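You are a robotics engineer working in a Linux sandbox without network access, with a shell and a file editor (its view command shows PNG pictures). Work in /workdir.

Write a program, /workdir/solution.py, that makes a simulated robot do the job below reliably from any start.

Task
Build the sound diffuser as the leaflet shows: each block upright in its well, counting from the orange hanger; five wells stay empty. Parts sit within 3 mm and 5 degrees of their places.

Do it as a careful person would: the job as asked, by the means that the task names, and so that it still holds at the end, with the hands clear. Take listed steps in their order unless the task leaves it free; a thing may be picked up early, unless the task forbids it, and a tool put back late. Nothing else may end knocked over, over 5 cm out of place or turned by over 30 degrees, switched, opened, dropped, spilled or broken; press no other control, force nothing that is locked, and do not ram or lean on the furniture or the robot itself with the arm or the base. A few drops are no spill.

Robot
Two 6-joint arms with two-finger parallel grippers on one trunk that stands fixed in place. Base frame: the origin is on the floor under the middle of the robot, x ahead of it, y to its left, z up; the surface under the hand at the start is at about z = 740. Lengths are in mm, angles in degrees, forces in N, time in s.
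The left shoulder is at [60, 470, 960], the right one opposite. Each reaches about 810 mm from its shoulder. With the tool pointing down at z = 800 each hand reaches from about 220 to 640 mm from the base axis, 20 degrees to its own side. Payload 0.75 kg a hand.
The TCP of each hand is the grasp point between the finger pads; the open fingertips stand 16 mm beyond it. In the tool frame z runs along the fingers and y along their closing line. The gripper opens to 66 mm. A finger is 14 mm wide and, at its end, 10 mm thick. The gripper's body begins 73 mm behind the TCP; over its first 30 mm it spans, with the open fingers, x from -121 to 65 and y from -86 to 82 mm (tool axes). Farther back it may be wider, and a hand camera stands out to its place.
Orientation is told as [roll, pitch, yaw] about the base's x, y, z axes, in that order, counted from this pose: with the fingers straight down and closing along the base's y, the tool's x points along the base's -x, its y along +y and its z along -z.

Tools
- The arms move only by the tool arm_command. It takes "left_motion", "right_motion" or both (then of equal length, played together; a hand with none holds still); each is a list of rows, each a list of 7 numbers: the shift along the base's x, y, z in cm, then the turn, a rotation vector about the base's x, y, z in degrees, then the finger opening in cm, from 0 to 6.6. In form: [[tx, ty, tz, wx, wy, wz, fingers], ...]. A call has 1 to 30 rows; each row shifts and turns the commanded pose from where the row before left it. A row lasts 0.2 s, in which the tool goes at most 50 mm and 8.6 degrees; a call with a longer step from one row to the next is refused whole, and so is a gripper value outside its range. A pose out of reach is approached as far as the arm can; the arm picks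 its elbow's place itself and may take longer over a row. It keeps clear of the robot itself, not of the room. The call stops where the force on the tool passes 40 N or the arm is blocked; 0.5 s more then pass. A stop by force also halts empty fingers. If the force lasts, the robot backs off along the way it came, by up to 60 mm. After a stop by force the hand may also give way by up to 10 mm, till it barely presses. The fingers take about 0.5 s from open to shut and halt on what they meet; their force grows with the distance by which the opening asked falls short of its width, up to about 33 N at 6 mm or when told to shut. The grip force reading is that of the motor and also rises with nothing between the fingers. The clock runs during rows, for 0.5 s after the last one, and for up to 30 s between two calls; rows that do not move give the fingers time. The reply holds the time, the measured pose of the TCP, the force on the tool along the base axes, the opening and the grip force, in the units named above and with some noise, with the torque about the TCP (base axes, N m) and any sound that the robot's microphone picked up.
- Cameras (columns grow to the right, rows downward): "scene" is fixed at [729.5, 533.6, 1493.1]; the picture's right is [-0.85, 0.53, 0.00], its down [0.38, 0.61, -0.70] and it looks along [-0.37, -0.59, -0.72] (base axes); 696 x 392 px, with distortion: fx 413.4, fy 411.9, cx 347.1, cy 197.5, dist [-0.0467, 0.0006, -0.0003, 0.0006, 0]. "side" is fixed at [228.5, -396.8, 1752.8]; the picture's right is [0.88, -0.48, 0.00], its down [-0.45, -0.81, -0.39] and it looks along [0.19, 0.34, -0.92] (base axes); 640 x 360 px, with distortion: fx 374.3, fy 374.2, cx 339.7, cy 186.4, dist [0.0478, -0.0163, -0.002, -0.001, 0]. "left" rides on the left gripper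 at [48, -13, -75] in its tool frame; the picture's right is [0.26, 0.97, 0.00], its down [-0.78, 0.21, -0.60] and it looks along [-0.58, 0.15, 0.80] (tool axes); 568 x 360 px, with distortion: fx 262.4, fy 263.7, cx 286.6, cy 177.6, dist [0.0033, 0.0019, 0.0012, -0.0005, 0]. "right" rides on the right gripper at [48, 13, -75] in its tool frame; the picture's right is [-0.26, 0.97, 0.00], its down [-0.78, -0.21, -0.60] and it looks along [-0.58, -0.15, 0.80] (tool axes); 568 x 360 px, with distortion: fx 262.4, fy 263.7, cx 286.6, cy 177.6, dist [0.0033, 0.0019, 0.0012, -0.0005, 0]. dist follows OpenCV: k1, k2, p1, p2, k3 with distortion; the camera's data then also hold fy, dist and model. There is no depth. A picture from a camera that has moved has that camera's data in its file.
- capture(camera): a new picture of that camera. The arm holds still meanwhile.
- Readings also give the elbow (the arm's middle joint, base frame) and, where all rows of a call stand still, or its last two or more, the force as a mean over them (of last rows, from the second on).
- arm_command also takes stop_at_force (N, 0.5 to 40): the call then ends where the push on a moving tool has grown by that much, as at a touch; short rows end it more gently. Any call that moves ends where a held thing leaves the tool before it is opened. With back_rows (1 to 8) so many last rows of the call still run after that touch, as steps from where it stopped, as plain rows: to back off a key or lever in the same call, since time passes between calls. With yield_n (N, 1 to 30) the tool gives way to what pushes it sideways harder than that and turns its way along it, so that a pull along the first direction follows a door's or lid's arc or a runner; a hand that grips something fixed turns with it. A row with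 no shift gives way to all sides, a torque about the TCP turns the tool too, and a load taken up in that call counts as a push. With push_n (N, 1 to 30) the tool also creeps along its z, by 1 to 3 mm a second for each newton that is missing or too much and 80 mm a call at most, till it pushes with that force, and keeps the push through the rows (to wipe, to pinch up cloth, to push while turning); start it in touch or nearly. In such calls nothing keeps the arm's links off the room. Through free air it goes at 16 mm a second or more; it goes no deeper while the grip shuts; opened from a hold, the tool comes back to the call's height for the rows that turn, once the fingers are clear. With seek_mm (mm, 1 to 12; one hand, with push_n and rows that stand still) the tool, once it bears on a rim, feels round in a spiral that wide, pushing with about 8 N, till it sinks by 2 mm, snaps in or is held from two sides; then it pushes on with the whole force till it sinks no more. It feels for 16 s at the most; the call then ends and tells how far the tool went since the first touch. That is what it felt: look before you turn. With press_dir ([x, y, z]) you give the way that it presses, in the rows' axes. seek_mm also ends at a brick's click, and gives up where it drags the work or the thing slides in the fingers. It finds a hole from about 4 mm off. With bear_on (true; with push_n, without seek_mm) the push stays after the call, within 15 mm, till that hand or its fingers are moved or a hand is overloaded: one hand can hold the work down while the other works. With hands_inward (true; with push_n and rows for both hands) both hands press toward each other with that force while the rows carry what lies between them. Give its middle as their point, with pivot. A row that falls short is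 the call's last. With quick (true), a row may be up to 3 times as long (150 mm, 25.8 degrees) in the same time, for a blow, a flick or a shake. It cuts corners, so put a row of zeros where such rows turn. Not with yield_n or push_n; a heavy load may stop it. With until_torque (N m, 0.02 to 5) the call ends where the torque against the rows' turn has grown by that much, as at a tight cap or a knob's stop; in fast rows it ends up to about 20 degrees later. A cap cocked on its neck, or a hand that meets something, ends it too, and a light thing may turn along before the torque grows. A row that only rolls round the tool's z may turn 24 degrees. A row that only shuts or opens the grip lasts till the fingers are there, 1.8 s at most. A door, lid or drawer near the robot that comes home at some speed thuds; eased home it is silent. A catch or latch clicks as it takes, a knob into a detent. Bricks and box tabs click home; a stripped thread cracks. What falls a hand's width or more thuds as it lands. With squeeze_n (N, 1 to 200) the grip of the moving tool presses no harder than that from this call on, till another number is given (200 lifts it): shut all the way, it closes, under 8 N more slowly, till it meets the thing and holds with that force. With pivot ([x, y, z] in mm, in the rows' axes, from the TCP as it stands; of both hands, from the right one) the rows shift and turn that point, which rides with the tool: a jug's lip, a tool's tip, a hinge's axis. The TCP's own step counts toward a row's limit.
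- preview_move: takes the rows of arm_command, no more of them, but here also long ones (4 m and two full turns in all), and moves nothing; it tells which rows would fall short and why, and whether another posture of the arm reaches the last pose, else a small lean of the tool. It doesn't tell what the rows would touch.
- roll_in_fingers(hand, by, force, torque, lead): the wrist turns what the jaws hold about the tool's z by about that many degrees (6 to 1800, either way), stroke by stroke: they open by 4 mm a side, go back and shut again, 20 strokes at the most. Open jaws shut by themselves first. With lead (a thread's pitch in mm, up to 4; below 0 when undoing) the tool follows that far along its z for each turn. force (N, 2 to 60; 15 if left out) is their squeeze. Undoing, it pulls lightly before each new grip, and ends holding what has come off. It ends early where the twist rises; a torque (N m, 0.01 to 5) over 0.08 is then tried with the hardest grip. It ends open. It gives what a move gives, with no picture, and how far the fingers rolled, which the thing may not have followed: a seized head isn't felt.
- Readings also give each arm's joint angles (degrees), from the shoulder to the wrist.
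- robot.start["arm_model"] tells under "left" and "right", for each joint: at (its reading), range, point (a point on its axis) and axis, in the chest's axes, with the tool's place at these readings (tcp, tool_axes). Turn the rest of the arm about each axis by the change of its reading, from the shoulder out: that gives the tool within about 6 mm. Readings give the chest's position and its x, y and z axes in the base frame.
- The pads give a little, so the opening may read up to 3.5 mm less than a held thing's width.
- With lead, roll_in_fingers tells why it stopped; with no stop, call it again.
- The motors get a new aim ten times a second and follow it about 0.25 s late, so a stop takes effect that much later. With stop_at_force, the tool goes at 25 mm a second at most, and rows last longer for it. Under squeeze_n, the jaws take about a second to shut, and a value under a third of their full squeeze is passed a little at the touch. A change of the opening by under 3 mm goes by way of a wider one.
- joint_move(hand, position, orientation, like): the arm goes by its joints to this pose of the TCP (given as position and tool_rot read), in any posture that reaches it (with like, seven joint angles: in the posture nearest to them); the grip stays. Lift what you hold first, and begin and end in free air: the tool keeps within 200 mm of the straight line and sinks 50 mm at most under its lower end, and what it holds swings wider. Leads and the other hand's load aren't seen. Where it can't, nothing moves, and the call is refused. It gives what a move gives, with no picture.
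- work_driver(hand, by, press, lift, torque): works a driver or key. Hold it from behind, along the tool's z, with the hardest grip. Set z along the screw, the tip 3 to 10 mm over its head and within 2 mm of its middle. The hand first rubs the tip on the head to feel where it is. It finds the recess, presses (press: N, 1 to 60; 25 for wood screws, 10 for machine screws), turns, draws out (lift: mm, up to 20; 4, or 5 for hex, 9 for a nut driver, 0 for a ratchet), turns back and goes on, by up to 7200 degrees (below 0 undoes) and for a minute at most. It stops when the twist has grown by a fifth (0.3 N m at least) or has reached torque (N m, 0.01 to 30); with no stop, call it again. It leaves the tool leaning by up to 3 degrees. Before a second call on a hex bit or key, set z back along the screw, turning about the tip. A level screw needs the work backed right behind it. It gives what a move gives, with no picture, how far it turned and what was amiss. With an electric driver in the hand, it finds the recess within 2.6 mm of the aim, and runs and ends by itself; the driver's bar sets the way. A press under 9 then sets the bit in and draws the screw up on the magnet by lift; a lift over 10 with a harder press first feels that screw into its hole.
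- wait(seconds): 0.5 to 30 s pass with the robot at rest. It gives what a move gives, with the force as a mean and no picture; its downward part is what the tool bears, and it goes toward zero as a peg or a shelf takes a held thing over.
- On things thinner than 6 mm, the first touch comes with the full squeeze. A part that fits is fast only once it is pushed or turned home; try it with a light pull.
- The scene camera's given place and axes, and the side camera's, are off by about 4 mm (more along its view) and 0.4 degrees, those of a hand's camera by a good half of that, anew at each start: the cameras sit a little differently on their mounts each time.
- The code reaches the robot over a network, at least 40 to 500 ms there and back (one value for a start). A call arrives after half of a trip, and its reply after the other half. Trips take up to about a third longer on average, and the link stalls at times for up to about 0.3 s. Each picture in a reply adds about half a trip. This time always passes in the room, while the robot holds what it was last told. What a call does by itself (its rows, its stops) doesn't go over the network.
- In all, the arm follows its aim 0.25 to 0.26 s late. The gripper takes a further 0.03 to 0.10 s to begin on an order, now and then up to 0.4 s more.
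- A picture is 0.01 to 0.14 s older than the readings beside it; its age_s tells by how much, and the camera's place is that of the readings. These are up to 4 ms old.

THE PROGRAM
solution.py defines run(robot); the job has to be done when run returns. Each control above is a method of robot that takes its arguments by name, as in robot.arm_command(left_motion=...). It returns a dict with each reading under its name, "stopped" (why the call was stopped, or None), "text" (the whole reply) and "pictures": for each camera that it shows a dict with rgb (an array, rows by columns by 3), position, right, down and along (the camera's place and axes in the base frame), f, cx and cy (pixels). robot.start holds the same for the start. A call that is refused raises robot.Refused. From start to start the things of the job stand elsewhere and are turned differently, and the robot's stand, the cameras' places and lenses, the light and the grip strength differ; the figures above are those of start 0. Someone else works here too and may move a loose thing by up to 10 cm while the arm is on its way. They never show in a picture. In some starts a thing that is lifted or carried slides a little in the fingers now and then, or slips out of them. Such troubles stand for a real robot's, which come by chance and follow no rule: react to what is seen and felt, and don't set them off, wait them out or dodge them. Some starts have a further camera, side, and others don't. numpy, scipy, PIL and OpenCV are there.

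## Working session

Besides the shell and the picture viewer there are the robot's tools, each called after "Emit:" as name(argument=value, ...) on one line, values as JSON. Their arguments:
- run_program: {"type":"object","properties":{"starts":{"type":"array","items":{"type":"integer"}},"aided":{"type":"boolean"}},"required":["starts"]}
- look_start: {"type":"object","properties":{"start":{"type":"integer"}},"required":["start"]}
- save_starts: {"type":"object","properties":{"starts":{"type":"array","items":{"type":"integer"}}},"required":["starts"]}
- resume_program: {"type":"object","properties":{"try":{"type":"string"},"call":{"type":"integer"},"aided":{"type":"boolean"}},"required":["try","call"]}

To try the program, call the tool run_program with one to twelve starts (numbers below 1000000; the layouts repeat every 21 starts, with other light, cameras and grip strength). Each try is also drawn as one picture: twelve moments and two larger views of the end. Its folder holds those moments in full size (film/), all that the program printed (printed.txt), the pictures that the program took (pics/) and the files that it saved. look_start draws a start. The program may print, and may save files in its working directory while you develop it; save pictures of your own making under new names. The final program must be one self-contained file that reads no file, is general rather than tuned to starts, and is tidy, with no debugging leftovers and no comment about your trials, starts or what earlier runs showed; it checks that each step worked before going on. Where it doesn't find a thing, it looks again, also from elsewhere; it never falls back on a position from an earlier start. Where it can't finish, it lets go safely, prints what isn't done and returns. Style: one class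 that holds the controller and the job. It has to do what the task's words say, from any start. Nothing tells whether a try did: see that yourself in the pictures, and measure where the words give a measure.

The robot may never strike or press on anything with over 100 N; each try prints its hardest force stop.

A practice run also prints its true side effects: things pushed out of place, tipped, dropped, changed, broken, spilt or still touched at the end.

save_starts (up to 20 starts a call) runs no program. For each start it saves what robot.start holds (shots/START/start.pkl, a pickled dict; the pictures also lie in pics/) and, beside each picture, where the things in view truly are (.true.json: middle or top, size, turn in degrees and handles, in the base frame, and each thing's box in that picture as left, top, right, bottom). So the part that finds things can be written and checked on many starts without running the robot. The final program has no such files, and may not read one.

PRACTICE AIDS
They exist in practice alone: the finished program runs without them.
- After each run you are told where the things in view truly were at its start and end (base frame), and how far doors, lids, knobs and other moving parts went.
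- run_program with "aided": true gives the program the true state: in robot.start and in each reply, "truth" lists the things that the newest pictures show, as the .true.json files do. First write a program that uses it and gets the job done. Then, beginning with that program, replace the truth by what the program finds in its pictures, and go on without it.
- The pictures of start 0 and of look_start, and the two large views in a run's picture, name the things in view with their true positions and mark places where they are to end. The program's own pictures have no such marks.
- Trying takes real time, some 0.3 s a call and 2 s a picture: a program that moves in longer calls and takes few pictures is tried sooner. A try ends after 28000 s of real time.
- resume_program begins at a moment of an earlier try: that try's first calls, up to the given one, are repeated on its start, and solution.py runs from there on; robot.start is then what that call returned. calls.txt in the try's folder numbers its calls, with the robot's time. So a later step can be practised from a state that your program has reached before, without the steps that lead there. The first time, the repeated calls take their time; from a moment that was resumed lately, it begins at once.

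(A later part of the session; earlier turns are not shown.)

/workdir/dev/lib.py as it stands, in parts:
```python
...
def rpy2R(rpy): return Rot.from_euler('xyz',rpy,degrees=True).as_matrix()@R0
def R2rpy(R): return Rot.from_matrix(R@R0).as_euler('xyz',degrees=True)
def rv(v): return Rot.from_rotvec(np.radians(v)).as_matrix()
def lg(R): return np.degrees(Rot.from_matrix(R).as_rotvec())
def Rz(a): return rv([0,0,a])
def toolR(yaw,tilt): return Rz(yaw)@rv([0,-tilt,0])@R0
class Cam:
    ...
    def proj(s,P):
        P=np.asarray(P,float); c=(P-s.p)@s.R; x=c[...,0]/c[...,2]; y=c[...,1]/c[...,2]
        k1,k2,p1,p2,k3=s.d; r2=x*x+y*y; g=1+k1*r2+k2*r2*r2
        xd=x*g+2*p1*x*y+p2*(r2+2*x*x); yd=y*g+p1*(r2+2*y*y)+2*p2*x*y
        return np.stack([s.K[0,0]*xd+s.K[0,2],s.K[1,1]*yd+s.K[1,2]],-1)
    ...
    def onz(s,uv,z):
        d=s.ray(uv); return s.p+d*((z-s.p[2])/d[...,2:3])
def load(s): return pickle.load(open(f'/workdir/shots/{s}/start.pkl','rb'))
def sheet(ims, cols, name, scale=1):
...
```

View /workdir/dev/z.png

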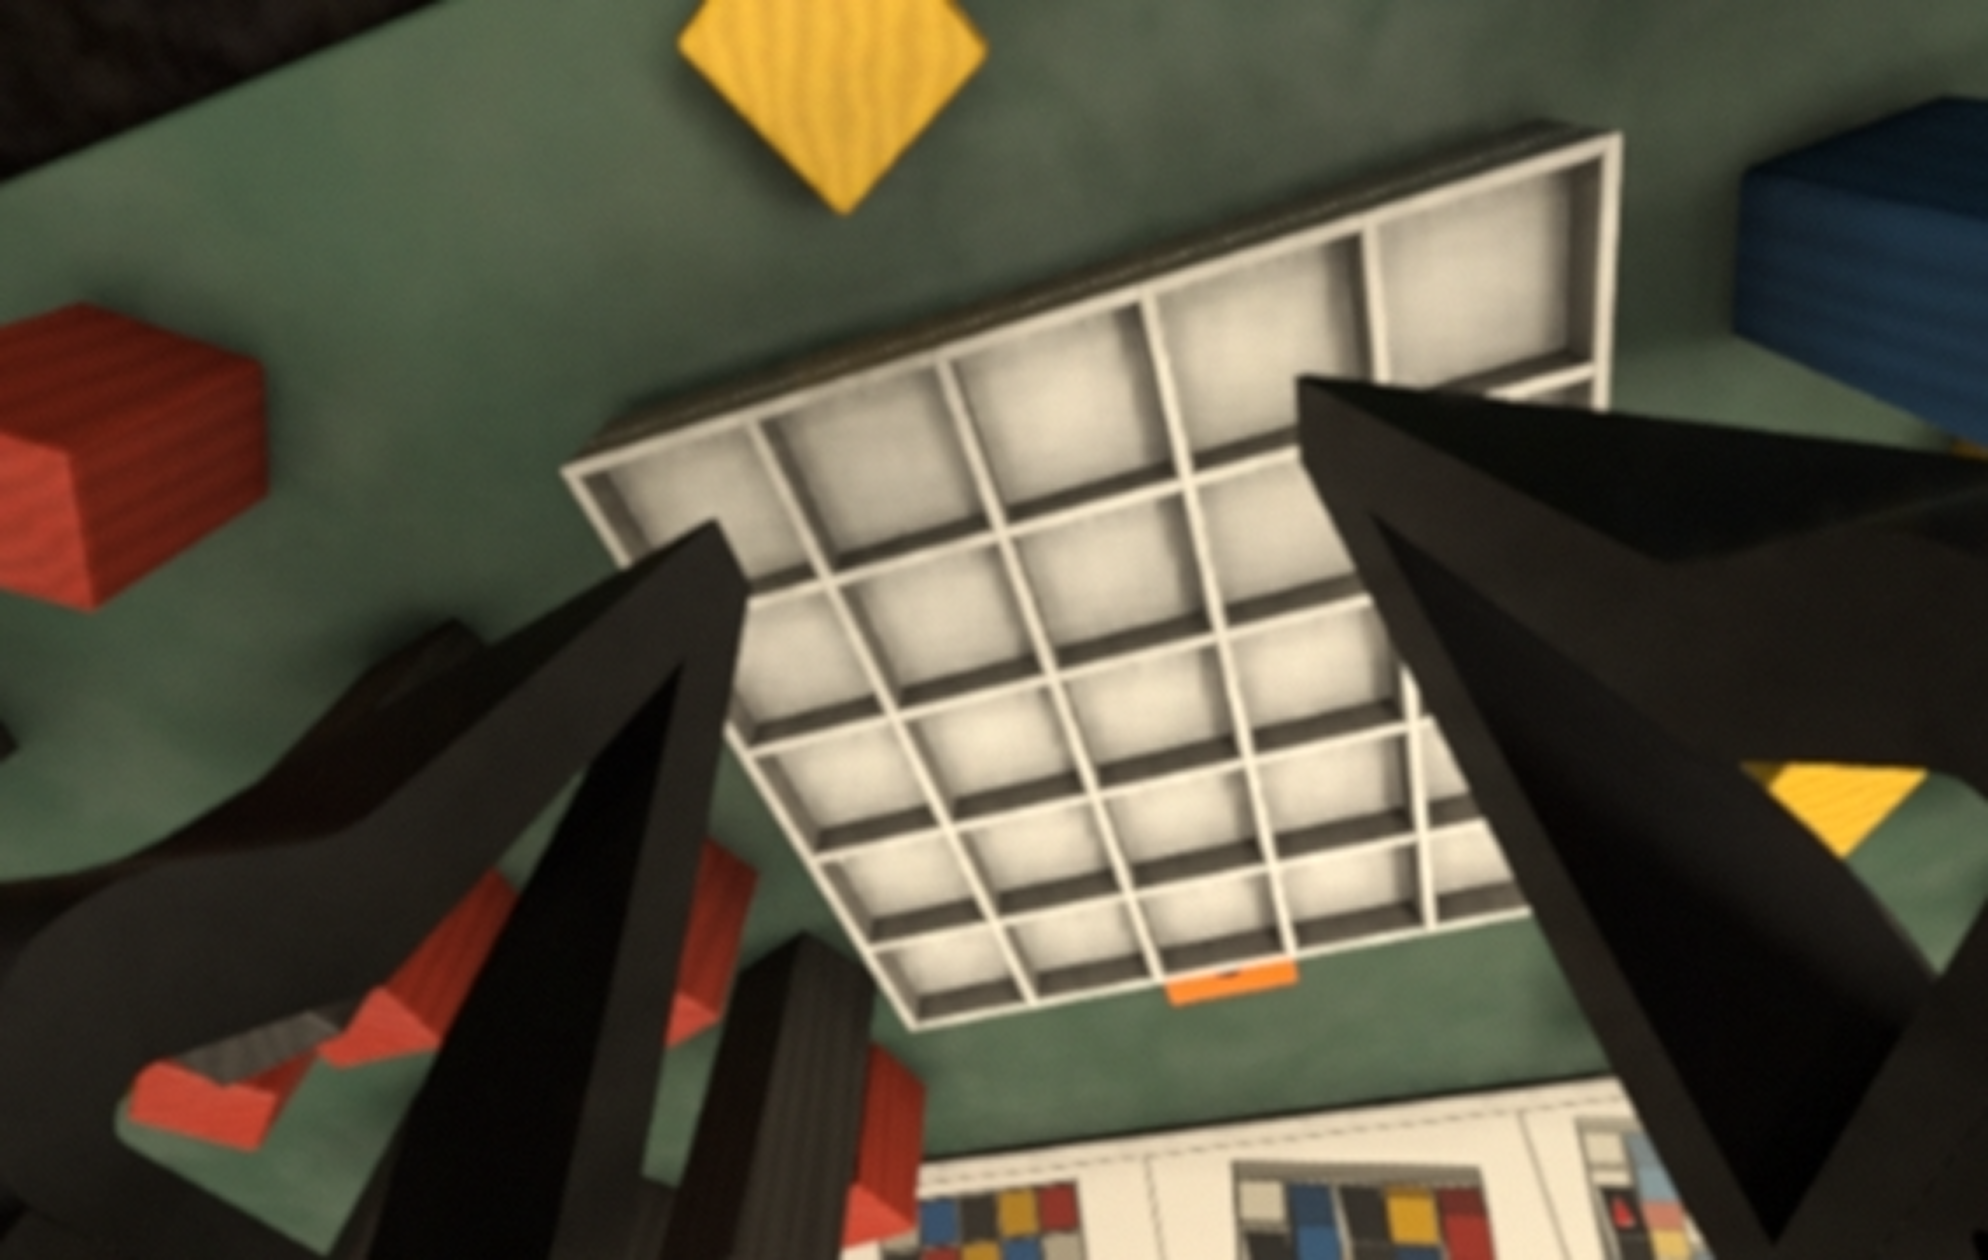

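View /workdir/dev/z2.png

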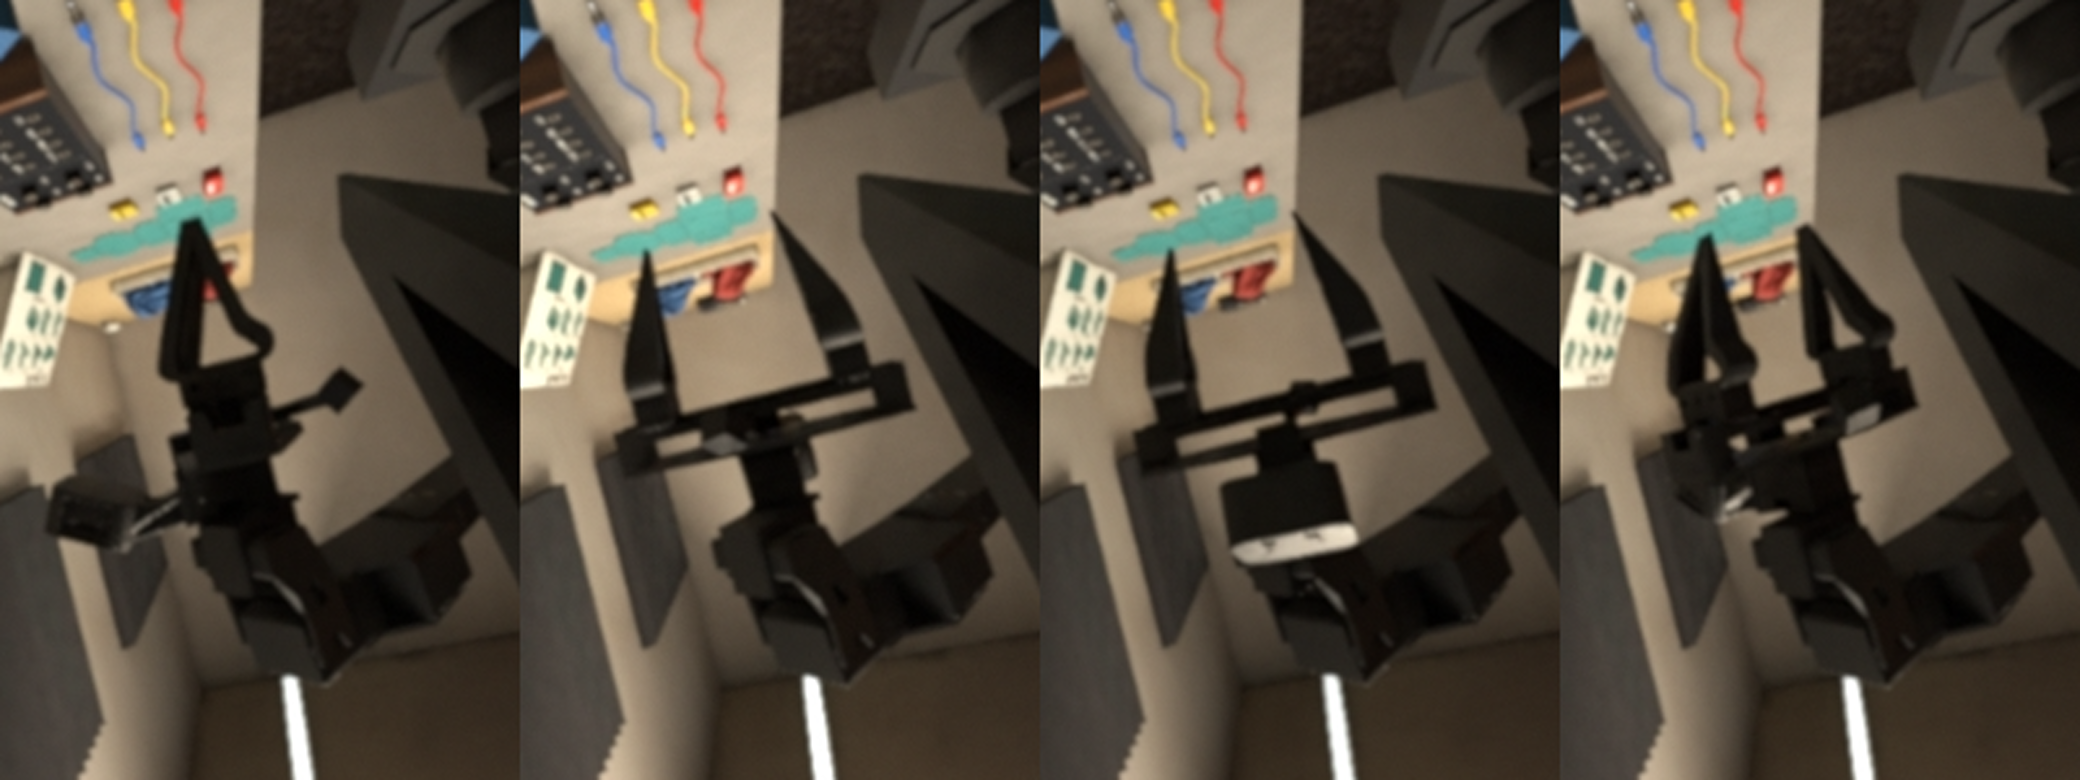

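```bash
cd /workdir/dev; cat > geo1.py <<'E'
from lib import *
import json
from scipy.optimize import least_squares
from scipy.ndimage import map_coordinates
log=pickle.load(open('../runs/005_start0/log.pkl','rb'))
ps=[r['pictures']['right'] for t,r in log if t.startswith('cap') and 'right' in r['pictures']]
truth=json.load(open('../shots/0/pics/000_scene.true.json'))['things']
c=Cam(ps[4])
px=lambda a:(np.array(a,float)+.5)/3.5-.5
def corners(t,top):
    R=Rz(t['yaw']); z=t['foot_top_z'][top]
    return np.array([[*(t['centre'][:2]+(R@[a*19,b*19,0])[:2]),z] for a,b in((1,1),(1,-1),(-1,-1),(-1,1))])
obs=[((305,-101),1,(678,42)),((305,-101),1,(845,215)),((305,-101),1,(988,48)),((325,-282),0,(83,302)),((325,-282),0,(263,370)),((325,-282),0,(268,495)),((325,-282),1,(70,452)),((325,-282),1,(92,612)),((317,69),0,(1733,330)),((317,69),0,(1743,172)),((317,69),0,(1942,97))]
P=[];U=[]
for xy,top,u in obs:
    t=[t for t in truth if tuple(t['centre'][:2])==xy][0]; C=corners(t,top); q=c.proj(C); 
    d=np.linalg.norm(q-px(u),axis=1); P.append(C[d.argmin()]); U.append(px(u)); print(xy,top,px(u),q[d.argmin()].round(1))
p0,Rr=c.p.copy(),c.R.copy()
def f(x):
    c.p=p0+x[:3]; c.R=rv(x[3:])@Rr
    return (c.proj(np.array(P))-np.array(U)).ravel()
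s=least_squares(f,np.zeros(6)); print(s.x,f(s.x).round(1))
for z in (752,756,758,760,762):
    a=c.onz(px([(562,468),(1620,133),(912,1030)]),z); print(z,a.round(1).tolist(),np.linalg.norm(a[1]-a[0]),np.linalg.norm(a[2]-a[0]))
print(c.onz(px([(1545,120),(625,405)]),740))
E
python3 geo1.py
```

```text
(305, -101) 1 [193.35714286  11.64285714] [189.3 -17.2]
(305, -101) 1 [241.07142857  61.07142857] [240.3  42.6]
(305, -101) 1 [281.92857143  13.35714286] [288.1  -7.3]
(325, -282) 0 [23.35714286 85.92857143] [15.  99.4]
(325, -282) 0 [ 74.78571429 105.35714286] [ 67.  118.2]
(325, -282) 0 [ 76.21428571 141.07142857] [ 67.  118.2]
(325, -282) 1 [ 19.64285714 128.78571429] [  9.7 151.2]
(325, -282) 1 [ 25.92857143 174.5       ] [  9.7 151.2]
(317, 69) 0 [494.78571429  93.92857143] [520.  -21.1]
(317, 69) 0 [497.64285714  48.78571429] [520.  -21.1]
(317, 69) 0 [554.5         27.35714286] [520.  -21.1]
[-7.14776953 20.24355049 -3.91772512 -5.41336673  4.71173588  5.43456607] [  4.5   4.6  -2.   12.7   5.4  22.5   8.7   8.1   1.1  11.8  -0.3 -24.
  -5.4  14.3 -11.7 -31.4  20.6 -45.3  17.8  -0.2 -39.1  21.3]
752 [[370.5, -195.4, 752.0], [330.8, 26.5, 752.0], [585.1, -153.3, 752.0]] 225.3770052876504 218.71205411615873
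756 [[369.1, -192.3, 756.0], [330.2, 24.8, 756.0], [579.2, -151.1, 756.0]] 220.63178354680605 214.1071602280172
758 [[368.4, -190.8, 758.0], [329.9, 24.0, 758.0], [576.3, -150.1, 758.0]] 218.25917267638388 211.80471328394657
760 [[367.7, -189.3, 760.0], [329.7, 23.2, 760.0], [573.3, -149.0, 760.0]] 215.8865618059617 209.5022663398759
762 [[367.0, -187.8, 762.0], [329.4, 22.4, 762.0], [570.3, -147.9, 762.0]] 213.51395093553953 207.19981939580504
[[ 328.41767277   18.39651492  740.        ]
 [ 360.62357257 -181.03812451  740.        ]]
```

```bash
cd /workdir/dev; cat >> geo1.py <<'E'
print('----')
lat={(0,0):(572,473),(0,5):(1612,145),(5,0):(915,1022),(1,1):(825,583),(1,2):(1000,535),(1,3):(1187,480),(4,4):(1422,838),(4,1):(990,922),(5,4):(1430,922),(2,2):(1052,680),(3,3):(1248,757)}
I=np.array(list(lat.keys()))-2.5; UL=px(list(lat.values()))
def f(x,blocks=False):
    c.p=p0+x[:3]; c.R=rv(x[3:6])@Rr
    X=np.c_[I*x[9],np.zeros(len(I))]@Rz(x[8]).T+[x[6],x[7],x[10]]
    r=[(c.proj(X)-UL).ravel()]
    if blocks: r.append((c.proj(np.array(P))-np.array(U)).ravel())
    else: r+= [x[:3]/30,[x[5]/10,(x[9]-44),(x[10]-758)]]
    return np.concatenate(r)
s=least_squares(f,[0]*6+[460,-60,10,44,758]); print(s.x.round(2),f(s.x).round(1))
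P=[]
for xy,top,u in obs:
    t=[t for t in truth if tuple(t['centre'][:2])==xy][0]; C=corners(t,top); q=c.proj(C); 
    d=np.linalg.norm(q-px(u),axis=1); P.append(C[d.argmin()]); print(xy,top,px(u).round(1),q.round(0).tolist())
s=least_squares(f,s.x,args=(True,),loss='soft_l1'); print(s.x.round(2),f(s.x,True).round(1))
E
python3 geo1.py | sed -n '/----/,$p'
```

```text
----
[ -0.    -0.     1.93   1.58   1.46   0.   476.85 -73.54   3.02  43.99
 758.  ] [-0.8 -0.  -0.1 -0.4 -0.3  0.   0.9 -0.1  0.3 -0.1 -0.3  0.9 -0.4 -1.1
  1.3 -0.5 -0.3  1.2  0.  -0.7 -0.1  1.  -0.  -0.   0.1  0.  -0.  -0. ]
(305, -101) 1 [193.4  11.6] [[186.0, -5.0], [232.0, -64.0], [282.0, 5.0], [236.0, 53.0]]
(305, -101) 1 [241.1  61.1] [[186.0, -5.0], [232.0, -64.0], [282.0, 5.0], [236.0, 53.0]]
(305, -101) 1 [281.9  13.4] [[186.0, -5.0], [232.0, -64.0], [282.0, 5.0], [236.0, 53.0]]
(325, -282) 0 [23.4 85.9] [[62.0, 128.0], [9.0, 109.0], [3.0, 64.0], [61.0, 86.0]]
(325, -282) 0 [ 74.8 105.4] [[62.0, 128.0], [9.0, 109.0], [3.0, 64.0], [61.0, 86.0]]
(325, -282) 0 [ 76.2 141.1] [[62.0, 128.0], [9.0, 109.0], [3.0, 64.0], [61.0, 86.0]]
(325, -282) 1 [ 19.6 128.8] [[3.0, 161.0], [-68.0, 140.0], [-87.0, 83.0], [-6.0, 111.0]]
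(325, -282) 1 [ 25.9 174.5] [[3.0, 161.0], [-68.0, 140.0], [-87.0, 83.0], [-6.0, 111.0]]
(317, 69) 0 [494.8  93.9] [[475.0, -61.0], [547.0, -135.0], [571.0, -68.0], [503.0, -8.0]]
(317, 69) 0 [497.6  48.8] [[475.0, -61.0], [547.0, -135.0], [571.0, -68.0], [503.0, -8.0]]
(317, 69) 0 [554.5  27.4] [[475.0, -61.0], [547.0, -135.0], [571.0, -68.0], [503.0, -8.0]]
[-1.6510e+01  5.9700e+00  2.3100e+00  2.0000e-01  1.6200e+00  1.0500e+00
  4.6144e+02 -6.9480e+01  4.4200e+00  4.4350e+01  7.5669e+02] [  0.   -0.4   0.1  -0.1   0.2  -1.2   0.6  -0.4  -0.6   0.   -1.2   1.4
   0.2   0.2   1.4  -1.    0.5   2.7  -0.5  -0.7  -0.2   1.6   2.8  16.1
   0.1  18.2   3.8  24.8   2.9  35.3   0.6  -4.2  -1.5  -1.9  -3.7   0.2
  -4.7  -1.2   1.7 -66.7  -1.2 -21.5 -58.   -0.1]
```

```bash
cd /workdir/dev; cat >> geo1.py <<'E'
print('====')
T=lambda xy:[t for t in truth if tuple(t['centre'][:2])==xy][0]
b=corners(T((398,86)),0); print(c.proj(b))
Y=corners(T((305,-101)),1); r0=corners(T((325,-282)),0); r1=corners(T((325,-282)),1)
P=[Y[0],Y[3],Y[2],r0[2],r0[3],r0[0],r1[3],r1[0]]+[b[np.linalg.norm(c.proj(b)-u,axis=1).argmin()] for u in U[8:]]
s=least_squares(f,s.x,args=(True,),loss='soft_l1'); print(s.x.round(2).tolist(),f(s.x,True).round(1))
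E
python3 geo1.py | sed -n '/====/,$p'
```

```text
====
[[536.18971742 114.7387654 ]
 [484.05958541 126.76994854]
 [490.19352783  81.15886945]
 [548.2642796   66.06053644]]
[-4.11, -0.01, 6.69, 1.88, 1.77, -2.63, 438.77, -78.42, 0.33, 35.21, 799.83] [ -0.5  -0.2  -0.7  -0.4  -0.4   0.9   1.1  -0.2   0.5  -0.3  -0.1   0.7
  -0.3  -1.    1.3   0.   -0.2   1.6   0.2  -0.8   0.1   1.1  -1.3   0.1
  -0.2   1.6   1.4   2.1  -0.9  -2.6   1.4  -3.8   1.7  -0.   -1.2  -0.
   0.6   0.7   0.4 -45.4  -2.4  -0.3   0.3   0.3]
```

```bash
cd /workdir/dev; cat > geo2.py <<'E'
from lib import *
import json
from scipy.optimize import least_squares
from scipy.ndimage import map_coordinates, gaussian_filter, gaussian_filter1d
log=pickle.load(open('../runs/005_start0/log.pkl','rb'))
ps=[r['pictures']['right'] for t,r in log if t.startswith('cap') and 'right' in r['pictures']]
truth=json.load(open('../shots/0/pics/000_scene.true.json'))['things']
sc=[load(0)['pictures']['scene'],load(0)['pictures']['side']]
views=[Cam(ps[i]) for i in (0,1,3,4,5,6)]
m0=(ps[0]['rgb'].max(2)<60)&(ps[1]['rgb'].max(2)<60)&(ps[3]['rgb'].max(2)<60)&(ps[4]['rgb'].max(2)<60)&(ps[5]['rgb'].max(2)<60)&(ps[6]['rgb'].max(2)<60)
m0=cv2.dilate(m0.astype(np.uint8),np.ones((9,9)))
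for v in views:
    v.f=v.rgb.astype(np.float32); v.p0=v.p.copy(); v.R0=v.R.copy(); v.x=np.zeros(6)
def setx(v,x): v.p=v.p0+x[:3]; v.R=rv(x[3:])@v.R0
def samp(img,uv): return map_coordinates(img,[uv[...,1],uv[...,0]],order=1,mode='nearest')
# tray local samples: line index, side, along, axis
L=[]
for ax in (0,1):
    for i in range(6):
        for j in range(5):
            for t in (-.25,0,.25):
                for s in (-1,1): L.append((ax,i-2.5,s,j-2+t))
L=np.array(L)
def tray_pts(g):
    x,y,yaw,pitch,z,w=g[:6]
    a=L[:,1]*pitch+L[:,2]*w/2; b=L[:,3]*pitch
    X=np.where(L[:,:1]==0,np.c_[a,b],np.c_[b,a]); D=np.where(L[:,:1]==0,[0,1.],[1.,0]); N=np.where(L[:,:1]==0,[1.,0],[0,1.])*L[:,2:3]
    R=Rz(yaw)[:2,:2]; Z=np.zeros((len(X),1))
    return np.c_[X@R.T+[x,y],Z+z],np.c_[D@R.T,Z],np.c_[N@R.T,Z]
def block_pts(v):
    X=[];D=[]
    for t in truth:
        R=Rz(t['yaw']); h=np.array(t['size'])/2; c=np.array([*t['centre'][:2],740+h[2]]); e=(v.p-c)@R
        for a in range(3):
            b,d=(a+1)%3,(a+2)%3
            for sb in(-1,1):
                for sd in(-1,1):
                    if e[b]*sb>h[b] or e[d]*sd>h[d]:
                        for u in np.linspace(-.75,.75,7):
                            q=np.zeros(3); q[a]=u*h[a]; q[b]=sb*h[b]; q[d]=sd*h[d]; X.append(c+R@q); D.append(R[:,a])
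    return np.array(X),np.array(D)
def measure(v,X,D,N,rng):
    u=v.proj(X); t=v.proj(X+D*.5)-u; t/=np.linalg.norm(t,axis=1,keepdims=True); n=np.c_[-t[:,1],t[:,0]]
    if N is not None: n*=np.sign(((v.proj(X+N*.5)-u)*n).sum(1))[:,None]
    ok=(u[:,0]>5)&(u[:,0]<562)&(u[:,1]>5)&(u[:,1]<354)&((X-v.p)@v.R[:,2]>20)
    ok&=samp(m0.astype(float),u)<.1
    s=np.arange(-rng,rng+.01,.25); P=u[:,None,None]+n[:,None,None]*s[None,:,None,None]+t[:,None,None]*np.array([-2,-1,0,1,2])[None,None,:,None]
    pr=np.stack([samp(v.f[...,k],P).mean(2) for k in range(3)],-1)
    g=gaussian_filter1d(pr,2,axis=1,order=1,mode='nearest')*4
    g=-g.mean(2) if N is not None else np.linalg.norm(g,axis=2)
    k=g[:,1:-1].argmax(1)+1; i=np.arange(len(k)); a,b,c=g[i,k-1],g[i,k],g[i,k+1]
    off=s[k]+.25*np.clip(.5*(a-c)/np.minimum(a-2*b+c,-1e-6),-1,1)
    ok&=(b>5)&(b>=a)&(b>=c)
    return ok,u+n*off[:,None],n
g=np.array([470,-72,3.,44,757,3])
# coarse init per view: search rotation maximizing whiteness on lattice
for v in views:
    X,_,_=tray_pts([*g[:5],0]); wh=gaussian_filter(v.f.min(2),1.5); wh-=gaussian_filter(wh,6); wh[m0>0]=0
    best=(-1e9,None)
    rng=np.random.default_rng(0); cur=np.zeros(6)
    for sg,n in((3,1500),(1,400),(.3,300)):
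        for _ in range(n):
            x=cur+rng.normal(size=6)*sg*[1,1,1,1,1,1]; setx(v,x); s=map_coordinates(wh,v.proj(X[::2])[:,::-1].T,order=1).sum()
            if s>best[0]: best=(s,x)
        cur=best[1]
    v.x=cur; setx(v,cur); print(best)
for it,(rt,rb) in enumerate([(4,0),(3,0),(2,12),(2,10),(2,6),(2,4),(2,3),(2,2),(2,2)]):
    M=[]
    for v in views:
        ok,u,n=measure(v,*tray_pts(g),rt); m=[ok,u[ok],n[ok]]
        if rb:
            X,D=block_pts(v); ok,u,n=measure(v,X,D,None,rb); m+=[X[ok],u[ok],n[ok]]
        M.append(m)
    def f(x):
        r=[];X=tray_pts(x[:6])[0]
        for k,(v,m) in enumerate(zip(views,M)):
            setx(v,x[6+6*k:12+6*k]); r.append(((v.proj(X[m[0]])-m[1])*m[2]).sum(1))
            if rb: r.append(((v.proj(m[3])-m[4])*m[5]).sum(1))
            r.append(x[6+6*k:9+6*k]/30)
        if rb==0 or rb>8: r.append((x[3:5]-[44,757])*3)
        return np.concatenate(r)
    s=least_squares(f,np.r_[g,np.concatenate([v.x for v in views])],loss='cauchy',f_scale=max(.4,rb/4),max_nfev=40)
    g=s.x[:6]; r=f(s.x)
    for k,v in enumerate(views): v.x=s.x[6+6*k:12+6*k]
    print(g.round(2),np.median(abs(r)))
ims=[]
for v in views:
    print(v.x.round(2)); im=cv2.resize(v.rgb,None,fx=2,fy=2,interpolation=cv2.INTER_CUBIC)
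    for q in np.r_[v.proj(tray_pts(g)[0]),v.proj(block_pts(v)[0])]:
        if abs(q).max()<2000: cv2.circle(im,tuple(((q*2+.5)*16).astype(int).tolist()),16,(255,0,255),-1,cv2.LINE_AA,4)
    ims.append(im)
sheet(ims,2,'z.png',.85)
pickle.dump((g,[(v.p,v.R) for v in views]),open('geo2.pkl','wb'))
E
time python3 geo2.py
```

```text
(np.float32(4590.441), array([-4.2228784 , -2.10322289, -1.33784121,  2.73020064,  1.05586312,
        0.36036139]))
(np.float32(4130.5273), array([ 1.15899698, -3.80913896, -0.10334009,  2.42503448,  2.14051084,
        1.03716595]))
(np.float32(4287.582), array([-0.91737162,  1.33832239,  0.57130695,  0.44963126,  1.18848733,
       -0.54497294]))
(np.float32(4887.285), array([-4.05226106, -0.59777297,  1.33221067,  2.20750621,  2.11183518,
       -0.10848689]))
(np.float32(4394.4834), array([-3.47978969,  1.89162583, -2.24885189,  1.96668929,  2.36882748,
       -0.46019877]))
(np.float32(2989.4023), array([-1.35763597,  1.01771872,  5.07047956,  2.07803356,  3.04090841,
        0.24119766]))
[ 4.7393e+02 -7.7180e+01  5.1000e-01  4.3990e+01  7.5700e+02  3.3100e+00] 0.19653401014007094
[ 4.7396e+02 -7.7230e+01  4.8000e-01  4.3990e+01  7.5700e+02  3.3100e+00] 0.19249279526302338
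[465.9  -79.71   0.    42.41 768.41   3.21] 0.34187008967179344
[ 4.6550e+02 -7.9860e+01 -2.0000e-02  4.2310e+01  7.6914e+02  3.2100e+00] 0.3310643084892471
[ 4.6544e+02 -7.9960e+01 -2.0000e-02  4.2270e+01  7.6929e+02  3.2000e+00] 0.32083993798540295
[ 4.6527e+02 -8.0090e+01 -2.0000e-02  4.2210e+01  7.6956e+02  3.1900e+00] 0.31227137119879783
[ 4.6523e+02 -8.0150e+01 -2.0000e-02  4.2200e+01  7.6964e+02  3.1900e+00] 0.2991489233718067
[ 4.6522e+02 -8.0220e+01 -2.0000e-02  4.2190e+01  7.6974e+02  3.1800e+00] 0.2819289319473443
[465.24 -80.28  -0.    42.17 769.67   3.18] 0.2856732023874815
[-2.31  0.4   6.42  2.02  1.87 -2.9 ]
[-3.39 -2.81  5.93  2.08  1.68 -2.5 ]
[-4.24 -2.66  4.09  2.09  1.49 -3.15]
[-2.82  0.27  6.07  1.84  1.81 -2.9 ]
[-3.81 -0.6   2.78  2.18  1.65 -3.04]
[-3.91 -0.05  3.75  2.21  2.13 -2.45]
real	0m20.537s
user	0m28.861s
sys	0m0.672s
```

View /workdir/dev/z.png

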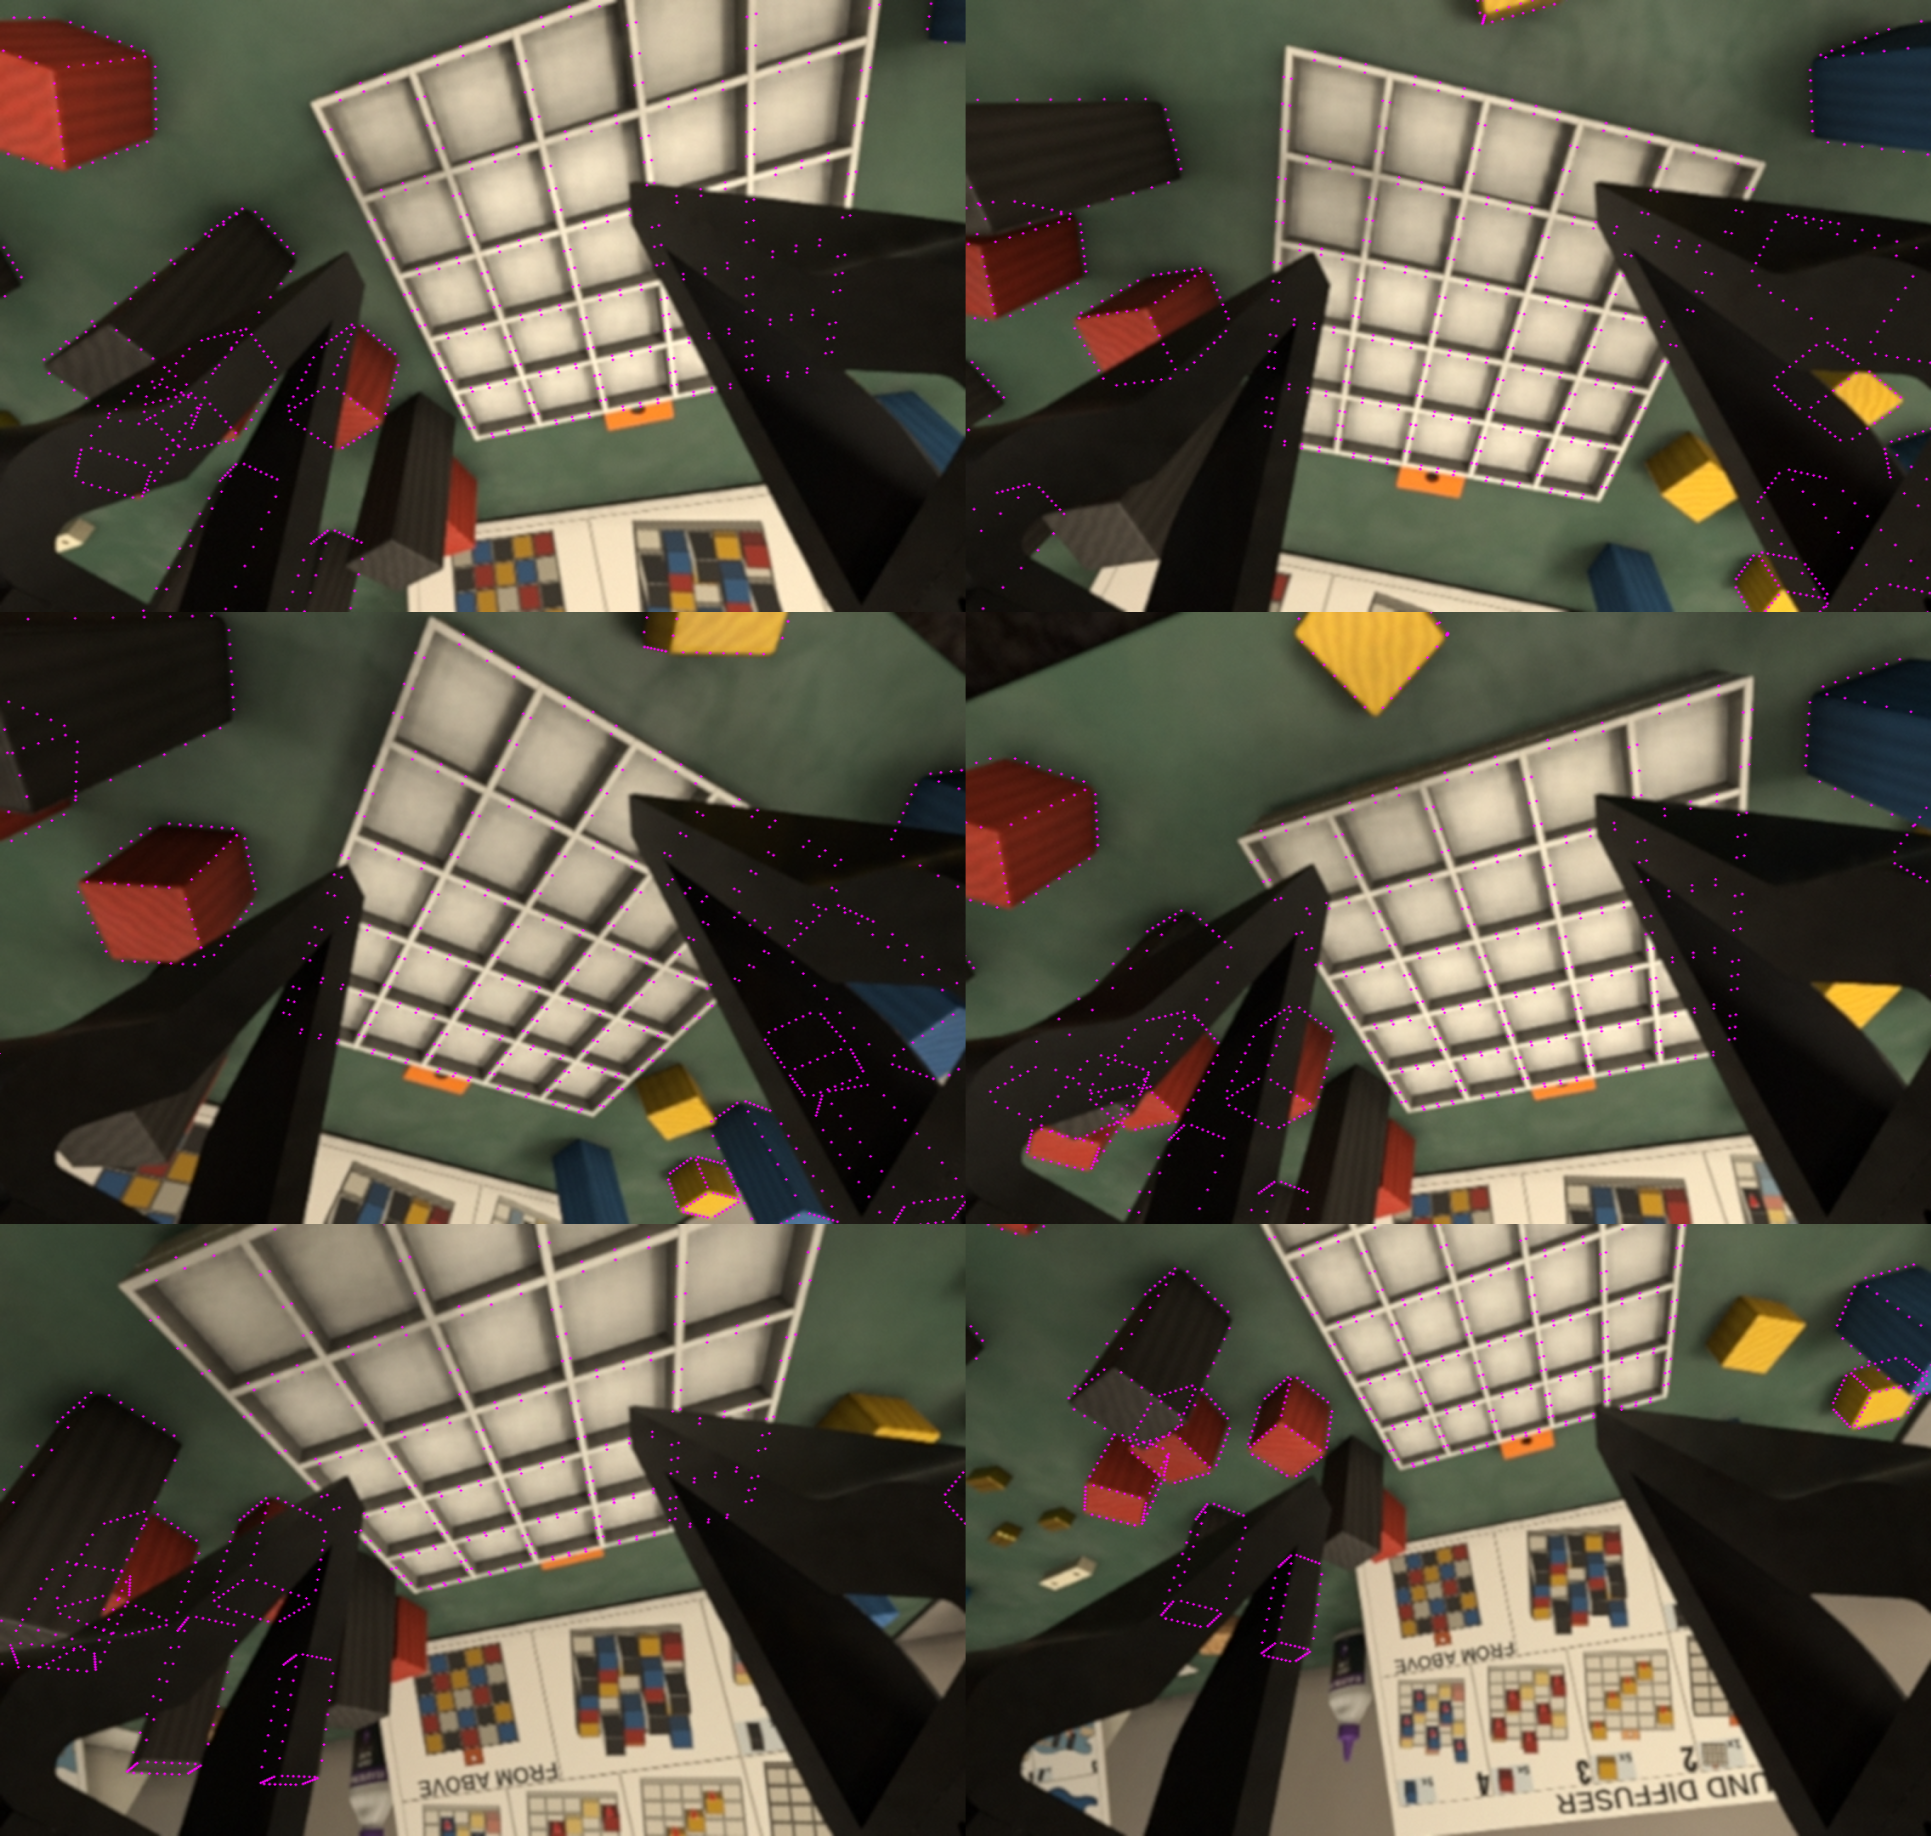

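```bash
cd /workdir/dev; cat >> geo2.py <<'E'
# well floor: bottom edges of the walls that face the camera
for v in views:
    X,D,N=tray_pts(g); face=((v.p-X)*N).sum(1)>40
    inner=~(abs(L[:,1]+L[:,2]*.1)>2.5)
    X,D,N=X[face&inner],D[face&inner],N[face&inner]
    zs=np.arange(0,20,.25); pr=[]
    for dz in zs:
        u=v.proj(X-[0,0,dz]); pr.append(samp(v.f.mean(2),u))
    ok=(samp(m0.astype(float),u)<.1)&(u[:,0]>5)&(u[:,0]<562)&(u[:,1]>5)&(u[:,1]<354)
    pr=np.array(pr)[:,ok]; gr=np.gradient(pr,axis=0)
    print('depth',np.percentile(zs[gr.argmax(0)],[25,50,75]),'top',np.percentile(zs[gr.argmin(0)],[25,50,75]))
E
python3 geo2.py | tail -6
cat > tr1.py <<'E'
from lib import *
import json
from scipy.ndimage import gaussian_filter
PITCH=42.2
def ortho(c,z,x0,x1,y0,y1,res,img):
    xs=np.arange(x0,x1,res); ys=np.arange(y0,y1,res); X,Y=np.meshgrid(xs,ys,indexing='ij')
    u=c.proj(np.dstack([X,Y,np.full(X.shape,z)])).astype(np.float32)
    return cv2.remap(img,u[...,0],u[...,1],cv2.INTER_LINEAR)
def tmpl(yaw,res):
    a=np.arange(-75,76)*res; X,Y=np.meshgrid(a,a,indexing='ij'); c,s=np.cos(np.radians(yaw)),np.sin(np.radians(yaw))
    u,v=c*X+s*Y,-s*X+c*Y
    m=np.maximum(abs(u),abs(v)); d=np.minimum(abs(u%PITCH-PITCH/2),abs(v%PITCH-PITCH/2))
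    T=(m<107)*(0.6+np.exp(-d**2/8))
    return T.astype(np.float32)
out={}
for s in range(40):
    d=load(s); res=[]
    for cam in('scene','side'):
        c=Cam(d['pictures'][cam]); O=ortho(c,770,150,800,-420,300,2,c.rgb.min(2).astype(np.float32))
        best=(-1,)
        for yaw in range(-45,45,2):
            m=cv2.matchTemplate(O,tmpl(yaw,2),cv2.TM_CCOEFF_NORMED); i,j=np.unravel_index(m.argmax(),m.shape)
            if m.max()>best[0]: best=(round(float(m.max()),2),150+(int(i)+75)*2,-420+(int(j)+75)*2,yaw)
        res.append(best)
    out[s]=max(res); print(s,res)
pickle.dump(out,open('trays.pkl','wb'))
E
python3 tr1.py
```

```text
depth [ 9.5  10.25 11.25] top [0.   0.   0.75]
depth [ 9.75 10.5  11.75] top [0.  0.  0.5]
depth [ 9.5  10.5  11.25] top [0.  0.  0.5]
depth [10.  10.5 11. ] top [0.    0.5   0.875]
depth [10.0625 10.5    10.75  ] top [0.     0.25   0.6875]
depth [ 9.75 10.25 11.  ] top [0.   0.75 1.25]
0 [(0.71, 466, -86, -1), (0.35, 378, 104, 1)]
1 [(0.69, 468, 22, 1), (0.45, 468, 108, -1)]
2 [(0.71, 464, -140, 1), (0.77, 468, -126, -1)]
3 [(0.67, 452, -14, -1), (0.42, 468, -24, -1)]
4 [(0.65, 468, 8, -1), (0.71, 466, 24, -1)]
5 [(0.61, 462, -114, -1), (0.45, 464, -124, -1)]
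6 [(0.7, 462, -30, 1), (0.57, 460, 12, 1)]
7 [(0.7, 462, -84, 1), (0.47, 464, -76, -1)]
8 [(0.67, 472, 22, -1), (0.75, 460, 22, -1)]
9 [(0.71, 468, -68, 1), (0.42, 494, -148, 9)]
10 [(0.36, 386, -70, 1), (0.75, 464, -80, -1)]
11 [(0.73, 458, -42, 1), (0.55, 466, -6, 1)]
12 [(0.67, 468, 32, 1), (0.42, 480, 24, 1)]
13 [(0.69, 474, 104, -1), (0.71, 466, 122, -1)]
14 [(0.72, 462, 20, 1), (0.46, 490, 62, 27)]
15 [(0.7, 468, -28, 1), (0.44, 472, -28, -1)]
16 [(0.66, 458, 28, -1), (0.57, 472, 42, 1)]
17 [(0.67, 452, 16, 1), (0.6, 470, 2, -1)]
18 [(0.66, 466, -76, -1), (0.73, 460, -86, -1)]
19 [(0.7, 460, 16, -1), (0.47, 458, 22, -1)]
20 [(0.67, 522, 86, -1), (0.72, 520, 70, -1)]
21 [(0.76, 468, -86, 1), (0.35, 532, -80, -1)]
22 [(0.39, 528, -18, -3), (0.69, 470, 24, -1)]
23 [(0.7, 468, -130, -1), (0.63, 464, -132, -1)]
24 [(0.66, 478, -10, 1), (0.47, 466, -22, -1)]
25 [(0.71, 466, 20, -1), (0.74, 466, 16, 1)]
26 [(0.63, 456, -120, -1), (0.59, 466, -122, -1)]
27 [(0.71, 468, -30, 1), (0.45, 458, 36, 17)]
28 [(0.62, 468, -62, 1), (0.79, 466, -76, 1)]
29 [(0.72, 462, 16, 1), (0.72, 474, 24, -1)]
30 [(0.68, 466, -76, 1), (0.69, 472, -78, -1)]
31 [(0.7, 472, -74, -1), (0.74, 468, -84, 1)]
32 [(0.39, 530, 58, 27), (0.68, 470, -32, -1)]
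33 [(0.72, 462, 26, 1), (0.78, 470, 12, 1)]
34 [(0.68, 468, 130, -1), (0.45, 464, 50, -25)]
35 [(0.73, 462, 10, 1), (0.53, 484, 22, 1)]
36 [(0.71, 478, -22, -1), (0.58, 466, -22, -1)]
37 [(0.63, 476, 34, 1), (0.74, 462, 14, 1)]
38 [(0.36, 552, -46, -39), (0.75, 470, 16, -1)]
39 [(0.67, 474, -70, 1), (0.44, 468, -70, -1)]
```

```bash
cd /workdir; cat >> dev/lib.py <<'E'
def Ry(a): return rv([0,a,0])
SG={'left':-1,'right':1}
SH={'left':np.array([60,470,960.]),'right':np.array([60,-470,960.])}
LT=199.7
def fk(h,q):
    s=SG[h]; A=Rz(s*q[0]); B=A@Ry(q[1]); C=B@Ry(q[2]); R=C@Rz(s*q[3])@Ry(q[4])@Rz(s*q[5])
    return SH[h]+B@[60,0,300]+C@[0,0,300]+R[:,2]*LT,R
def ik(h,p,R):
    s=SG[h]; w=np.array(p)-R[:,2]*LT-SH[h]; psi=np.degrees(np.arctan2(w[1],w[0])); r=np.hypot(w[0],w[1]); d=np.linalg.norm(w); a=np.hypot(60,300); b=300
    c=(d*d-a*a-b*b)/(2*a*b)
    if abs(c)>1: return None
    bend=np.arccos(c); up=np.degrees(np.arctan2(r,w[2])-np.arctan2(b*np.sin(bend),a+b*c)); off=np.degrees(np.arctan2(60,300))
    q2=up-off; q3=np.degrees(bend)+off
    M=(Rz(psi)@Ry(q2+q3)).T@R
    q5=np.degrees(np.arccos(np.clip(M[2,2],-1,1))); q4=np.degrees(np.arctan2(M[1,2],M[0,2])); q6=np.degrees(np.arctan2(M[2,1],-M[2,0]))
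    return np.array([s*psi,q2,q3,s*q4,q5,s*q6])
def q6(r,h): return np.delete(np.array(r[h+'_joint angles'],float),2)
E
cat > solution.py <<'E'
import sys, time, pickle
sys.path.insert(0,'/workdir/dev')
from lib import *
def run(robot):
    log=[]; cmd={}
    trays=pickle.load(open('/workdir/dev/trays.pkl','rb'))
    sid=[s for s in range(40) if load(s)['left_position']==robot.start['left_position']][0]
    tx,ty=trays[sid][1:3]; rng=np.random.default_rng(sid); print(sid,tx,ty)
    def rec(tag,r,h): log.append(dict(tag=tag,r=r,h=h,cmd=(cmd[h][0].copy(),cmd[h][1].copy()))); return r
    def cap(h,tag): return rec(tag,robot.capture(camera=h),h)
    def jm(h,p,R):
        try: r=robot.joint_move(hand=h,position=list(map(float,p)),orientation=list(map(float,R2rpy(R))))
        except robot.Refused as e: print('refused',p,e); return False
        cmd[h]=(np.array(p,float),R); rec('jm',r,h); return True
    def go(h,p,R,g=6.6,dwell=1):
        p0,Rr=cmd[h]; d=np.array(p)-p0; w=lg(R@Rr.T); n=int(max(1,np.ceil(np.linalg.norm(d)/40),np.ceil(np.linalg.norm(w)/8)))
        r=robot.arm_command(**{h+'_motion':[[*(d/n/10).tolist(),*(w/n).tolist(),g]]*n+[[0]*6+[g]]*dwell}); cmd[h]=(np.array(p,float),R)
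        if r['stopped']: print(r['text'])
        return rec('go',r,h)
    park={'left':[300,330,1050],'right':[300,-330,1050]}
    for h in park: jm(h,park[h],toolR(0,0))
    for h in ('right','left'):
        s=SG[h]; n=0
        while n<22:
            yaw=rng.uniform(-30,100)*s; tilt=rng.uniform(-10,35); R=toolR(yaw,tilt)
            al=R@[-.58,-.15*s,.8]; al2=R@[-.45,-.1*s,.88]; z=rng.uniform(910,1000)
            tgt=np.array([tx,ty,770])+np.r_[rng.normal(size=2)*25,0]; cam=tgt-al2*(770-z-60)/al2[2]
            p=cam-R@[48,13*s,-75]; q=ik(h,p,R)
            if q is None or q[2]<25 or p[0]<180 or q[4]<20 or q[4]>120 or p[2]<905: continue
            go(h,p,R); cap(h,'tray'); n+=1
        q=ik(h,*cmd[h])
        while True:
            R=toolR(20*s,0); p=np.array([tx-90,ty-40*s,930.]); 
            while ik(h,p,R) is None or ik(h,p,R)[2]<35: p+=[-5,-5*s,0]
            break
        go(h,p,R); q=ik(h,p,R); cap(h,'tray')
        for j in range(6):
            for d in (1.5,0,-1.5,0):
                qq=q.copy(); qq[j]+=d*(2 if j>2 else 1); go(h,*fk(h,qq)); cap(h,'step')
        go(h,[300,-330*s,1050],toolR(0,0))
    if sid==0:
        for h in ('right','left'):
            s=SG[h]; go(h,[400,-330*s,1100],toolR(0,75))
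            for g in (6.6,5.2,3.8,2.4):
                go(h,*cmd[h],g=g,dwell=3); cap(h,'gap')
            go(h,[300,-330*s,1050],toolR(0,0))
        go('right',[400,-90,1130],toolR(90,50))
        for yaw in (0,45,90,-45,-90):
            go('left',[400,70,1110],toolR(yaw,0)); cap('right','grip')
    pickle.dump(log,open('log.pkl','wb'))
E
python3 - <<'E'
import sys; sys.path.insert(0,'/workdir/dev')
from lib import *
import json
for s in range(0,21):
    d=load(s)
    for h in SG:
        p,R=fk(h,d['arm_model'][h]['at'][:2]+d['arm_model'][h]['at'][3:])
        if s<3: print((p-d[h+'_position']).round(2),lg(R@rpy2R(d[h+'_tool_rot']).T).round(2),(ik(h,p,R)-q6(d,h)).round(2))
    t=json.load(open(f'/workdir/shots/{s}/pics/000_scene.true.json'))['things']; print(s,set(x['foot_top_z'][0] for x in t),set(x['tilt'] for x in t),end='; ')
E
```

```text
[ 0.05 -0.45  0.02] [ 0.    0.06 -0.07] [ 0.    0.01 -0.01  0.04  0.02  0.03]
[ 0.01  0.09 -0.35] [-0.02  0.02  0.06] [ 0.01 -0.01  0.01 -0.02 -0.   -0.05]
0 {740.0} {0}; [ 0.23 -0.35  0.07] [ 0.03  0.05 -0.01] [-0.02 -0.03  0.02 -0.01 -0.05 -0.04]
[ 0.22  0.34 -0.24] [-0.01  0.07  0.  ] [ 0.    0.03 -0.01 -0.03  0.01 -0.02]
1 {740.0} {0}; [ 0.36 -0.38 -0.11] [-0.03  0.07 -0.  ] [ 0.03  0.    0.04 -0.05  0.01  0.03]
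[0.48 0.16 0.05] [0.02 0.05 0.03] [-0.04  0.01 -0.03 -0.01  0.03  0.04]
2 {740.0} {0}; 3 {740.0} {0}; 4 {740.0} {0}; 5 {740.0} {0}; 6 {740.0} {0}; 7 {740.0} {0}; 8 {740.0} {0}; 9 {740.0} {0}; 10 {740.0} {0}; 11 {740.0} {0}; 12 {740.0} {0}; 13 {740.0} {0}; 14 {740.0} {0}; 15 {740.0} {0}; 16 {740.0} {0}; 17 {740.0} {0}; 18 {740.0} {0}; 19 {740.0} {0}; 20 {740.0} {0}; 
```

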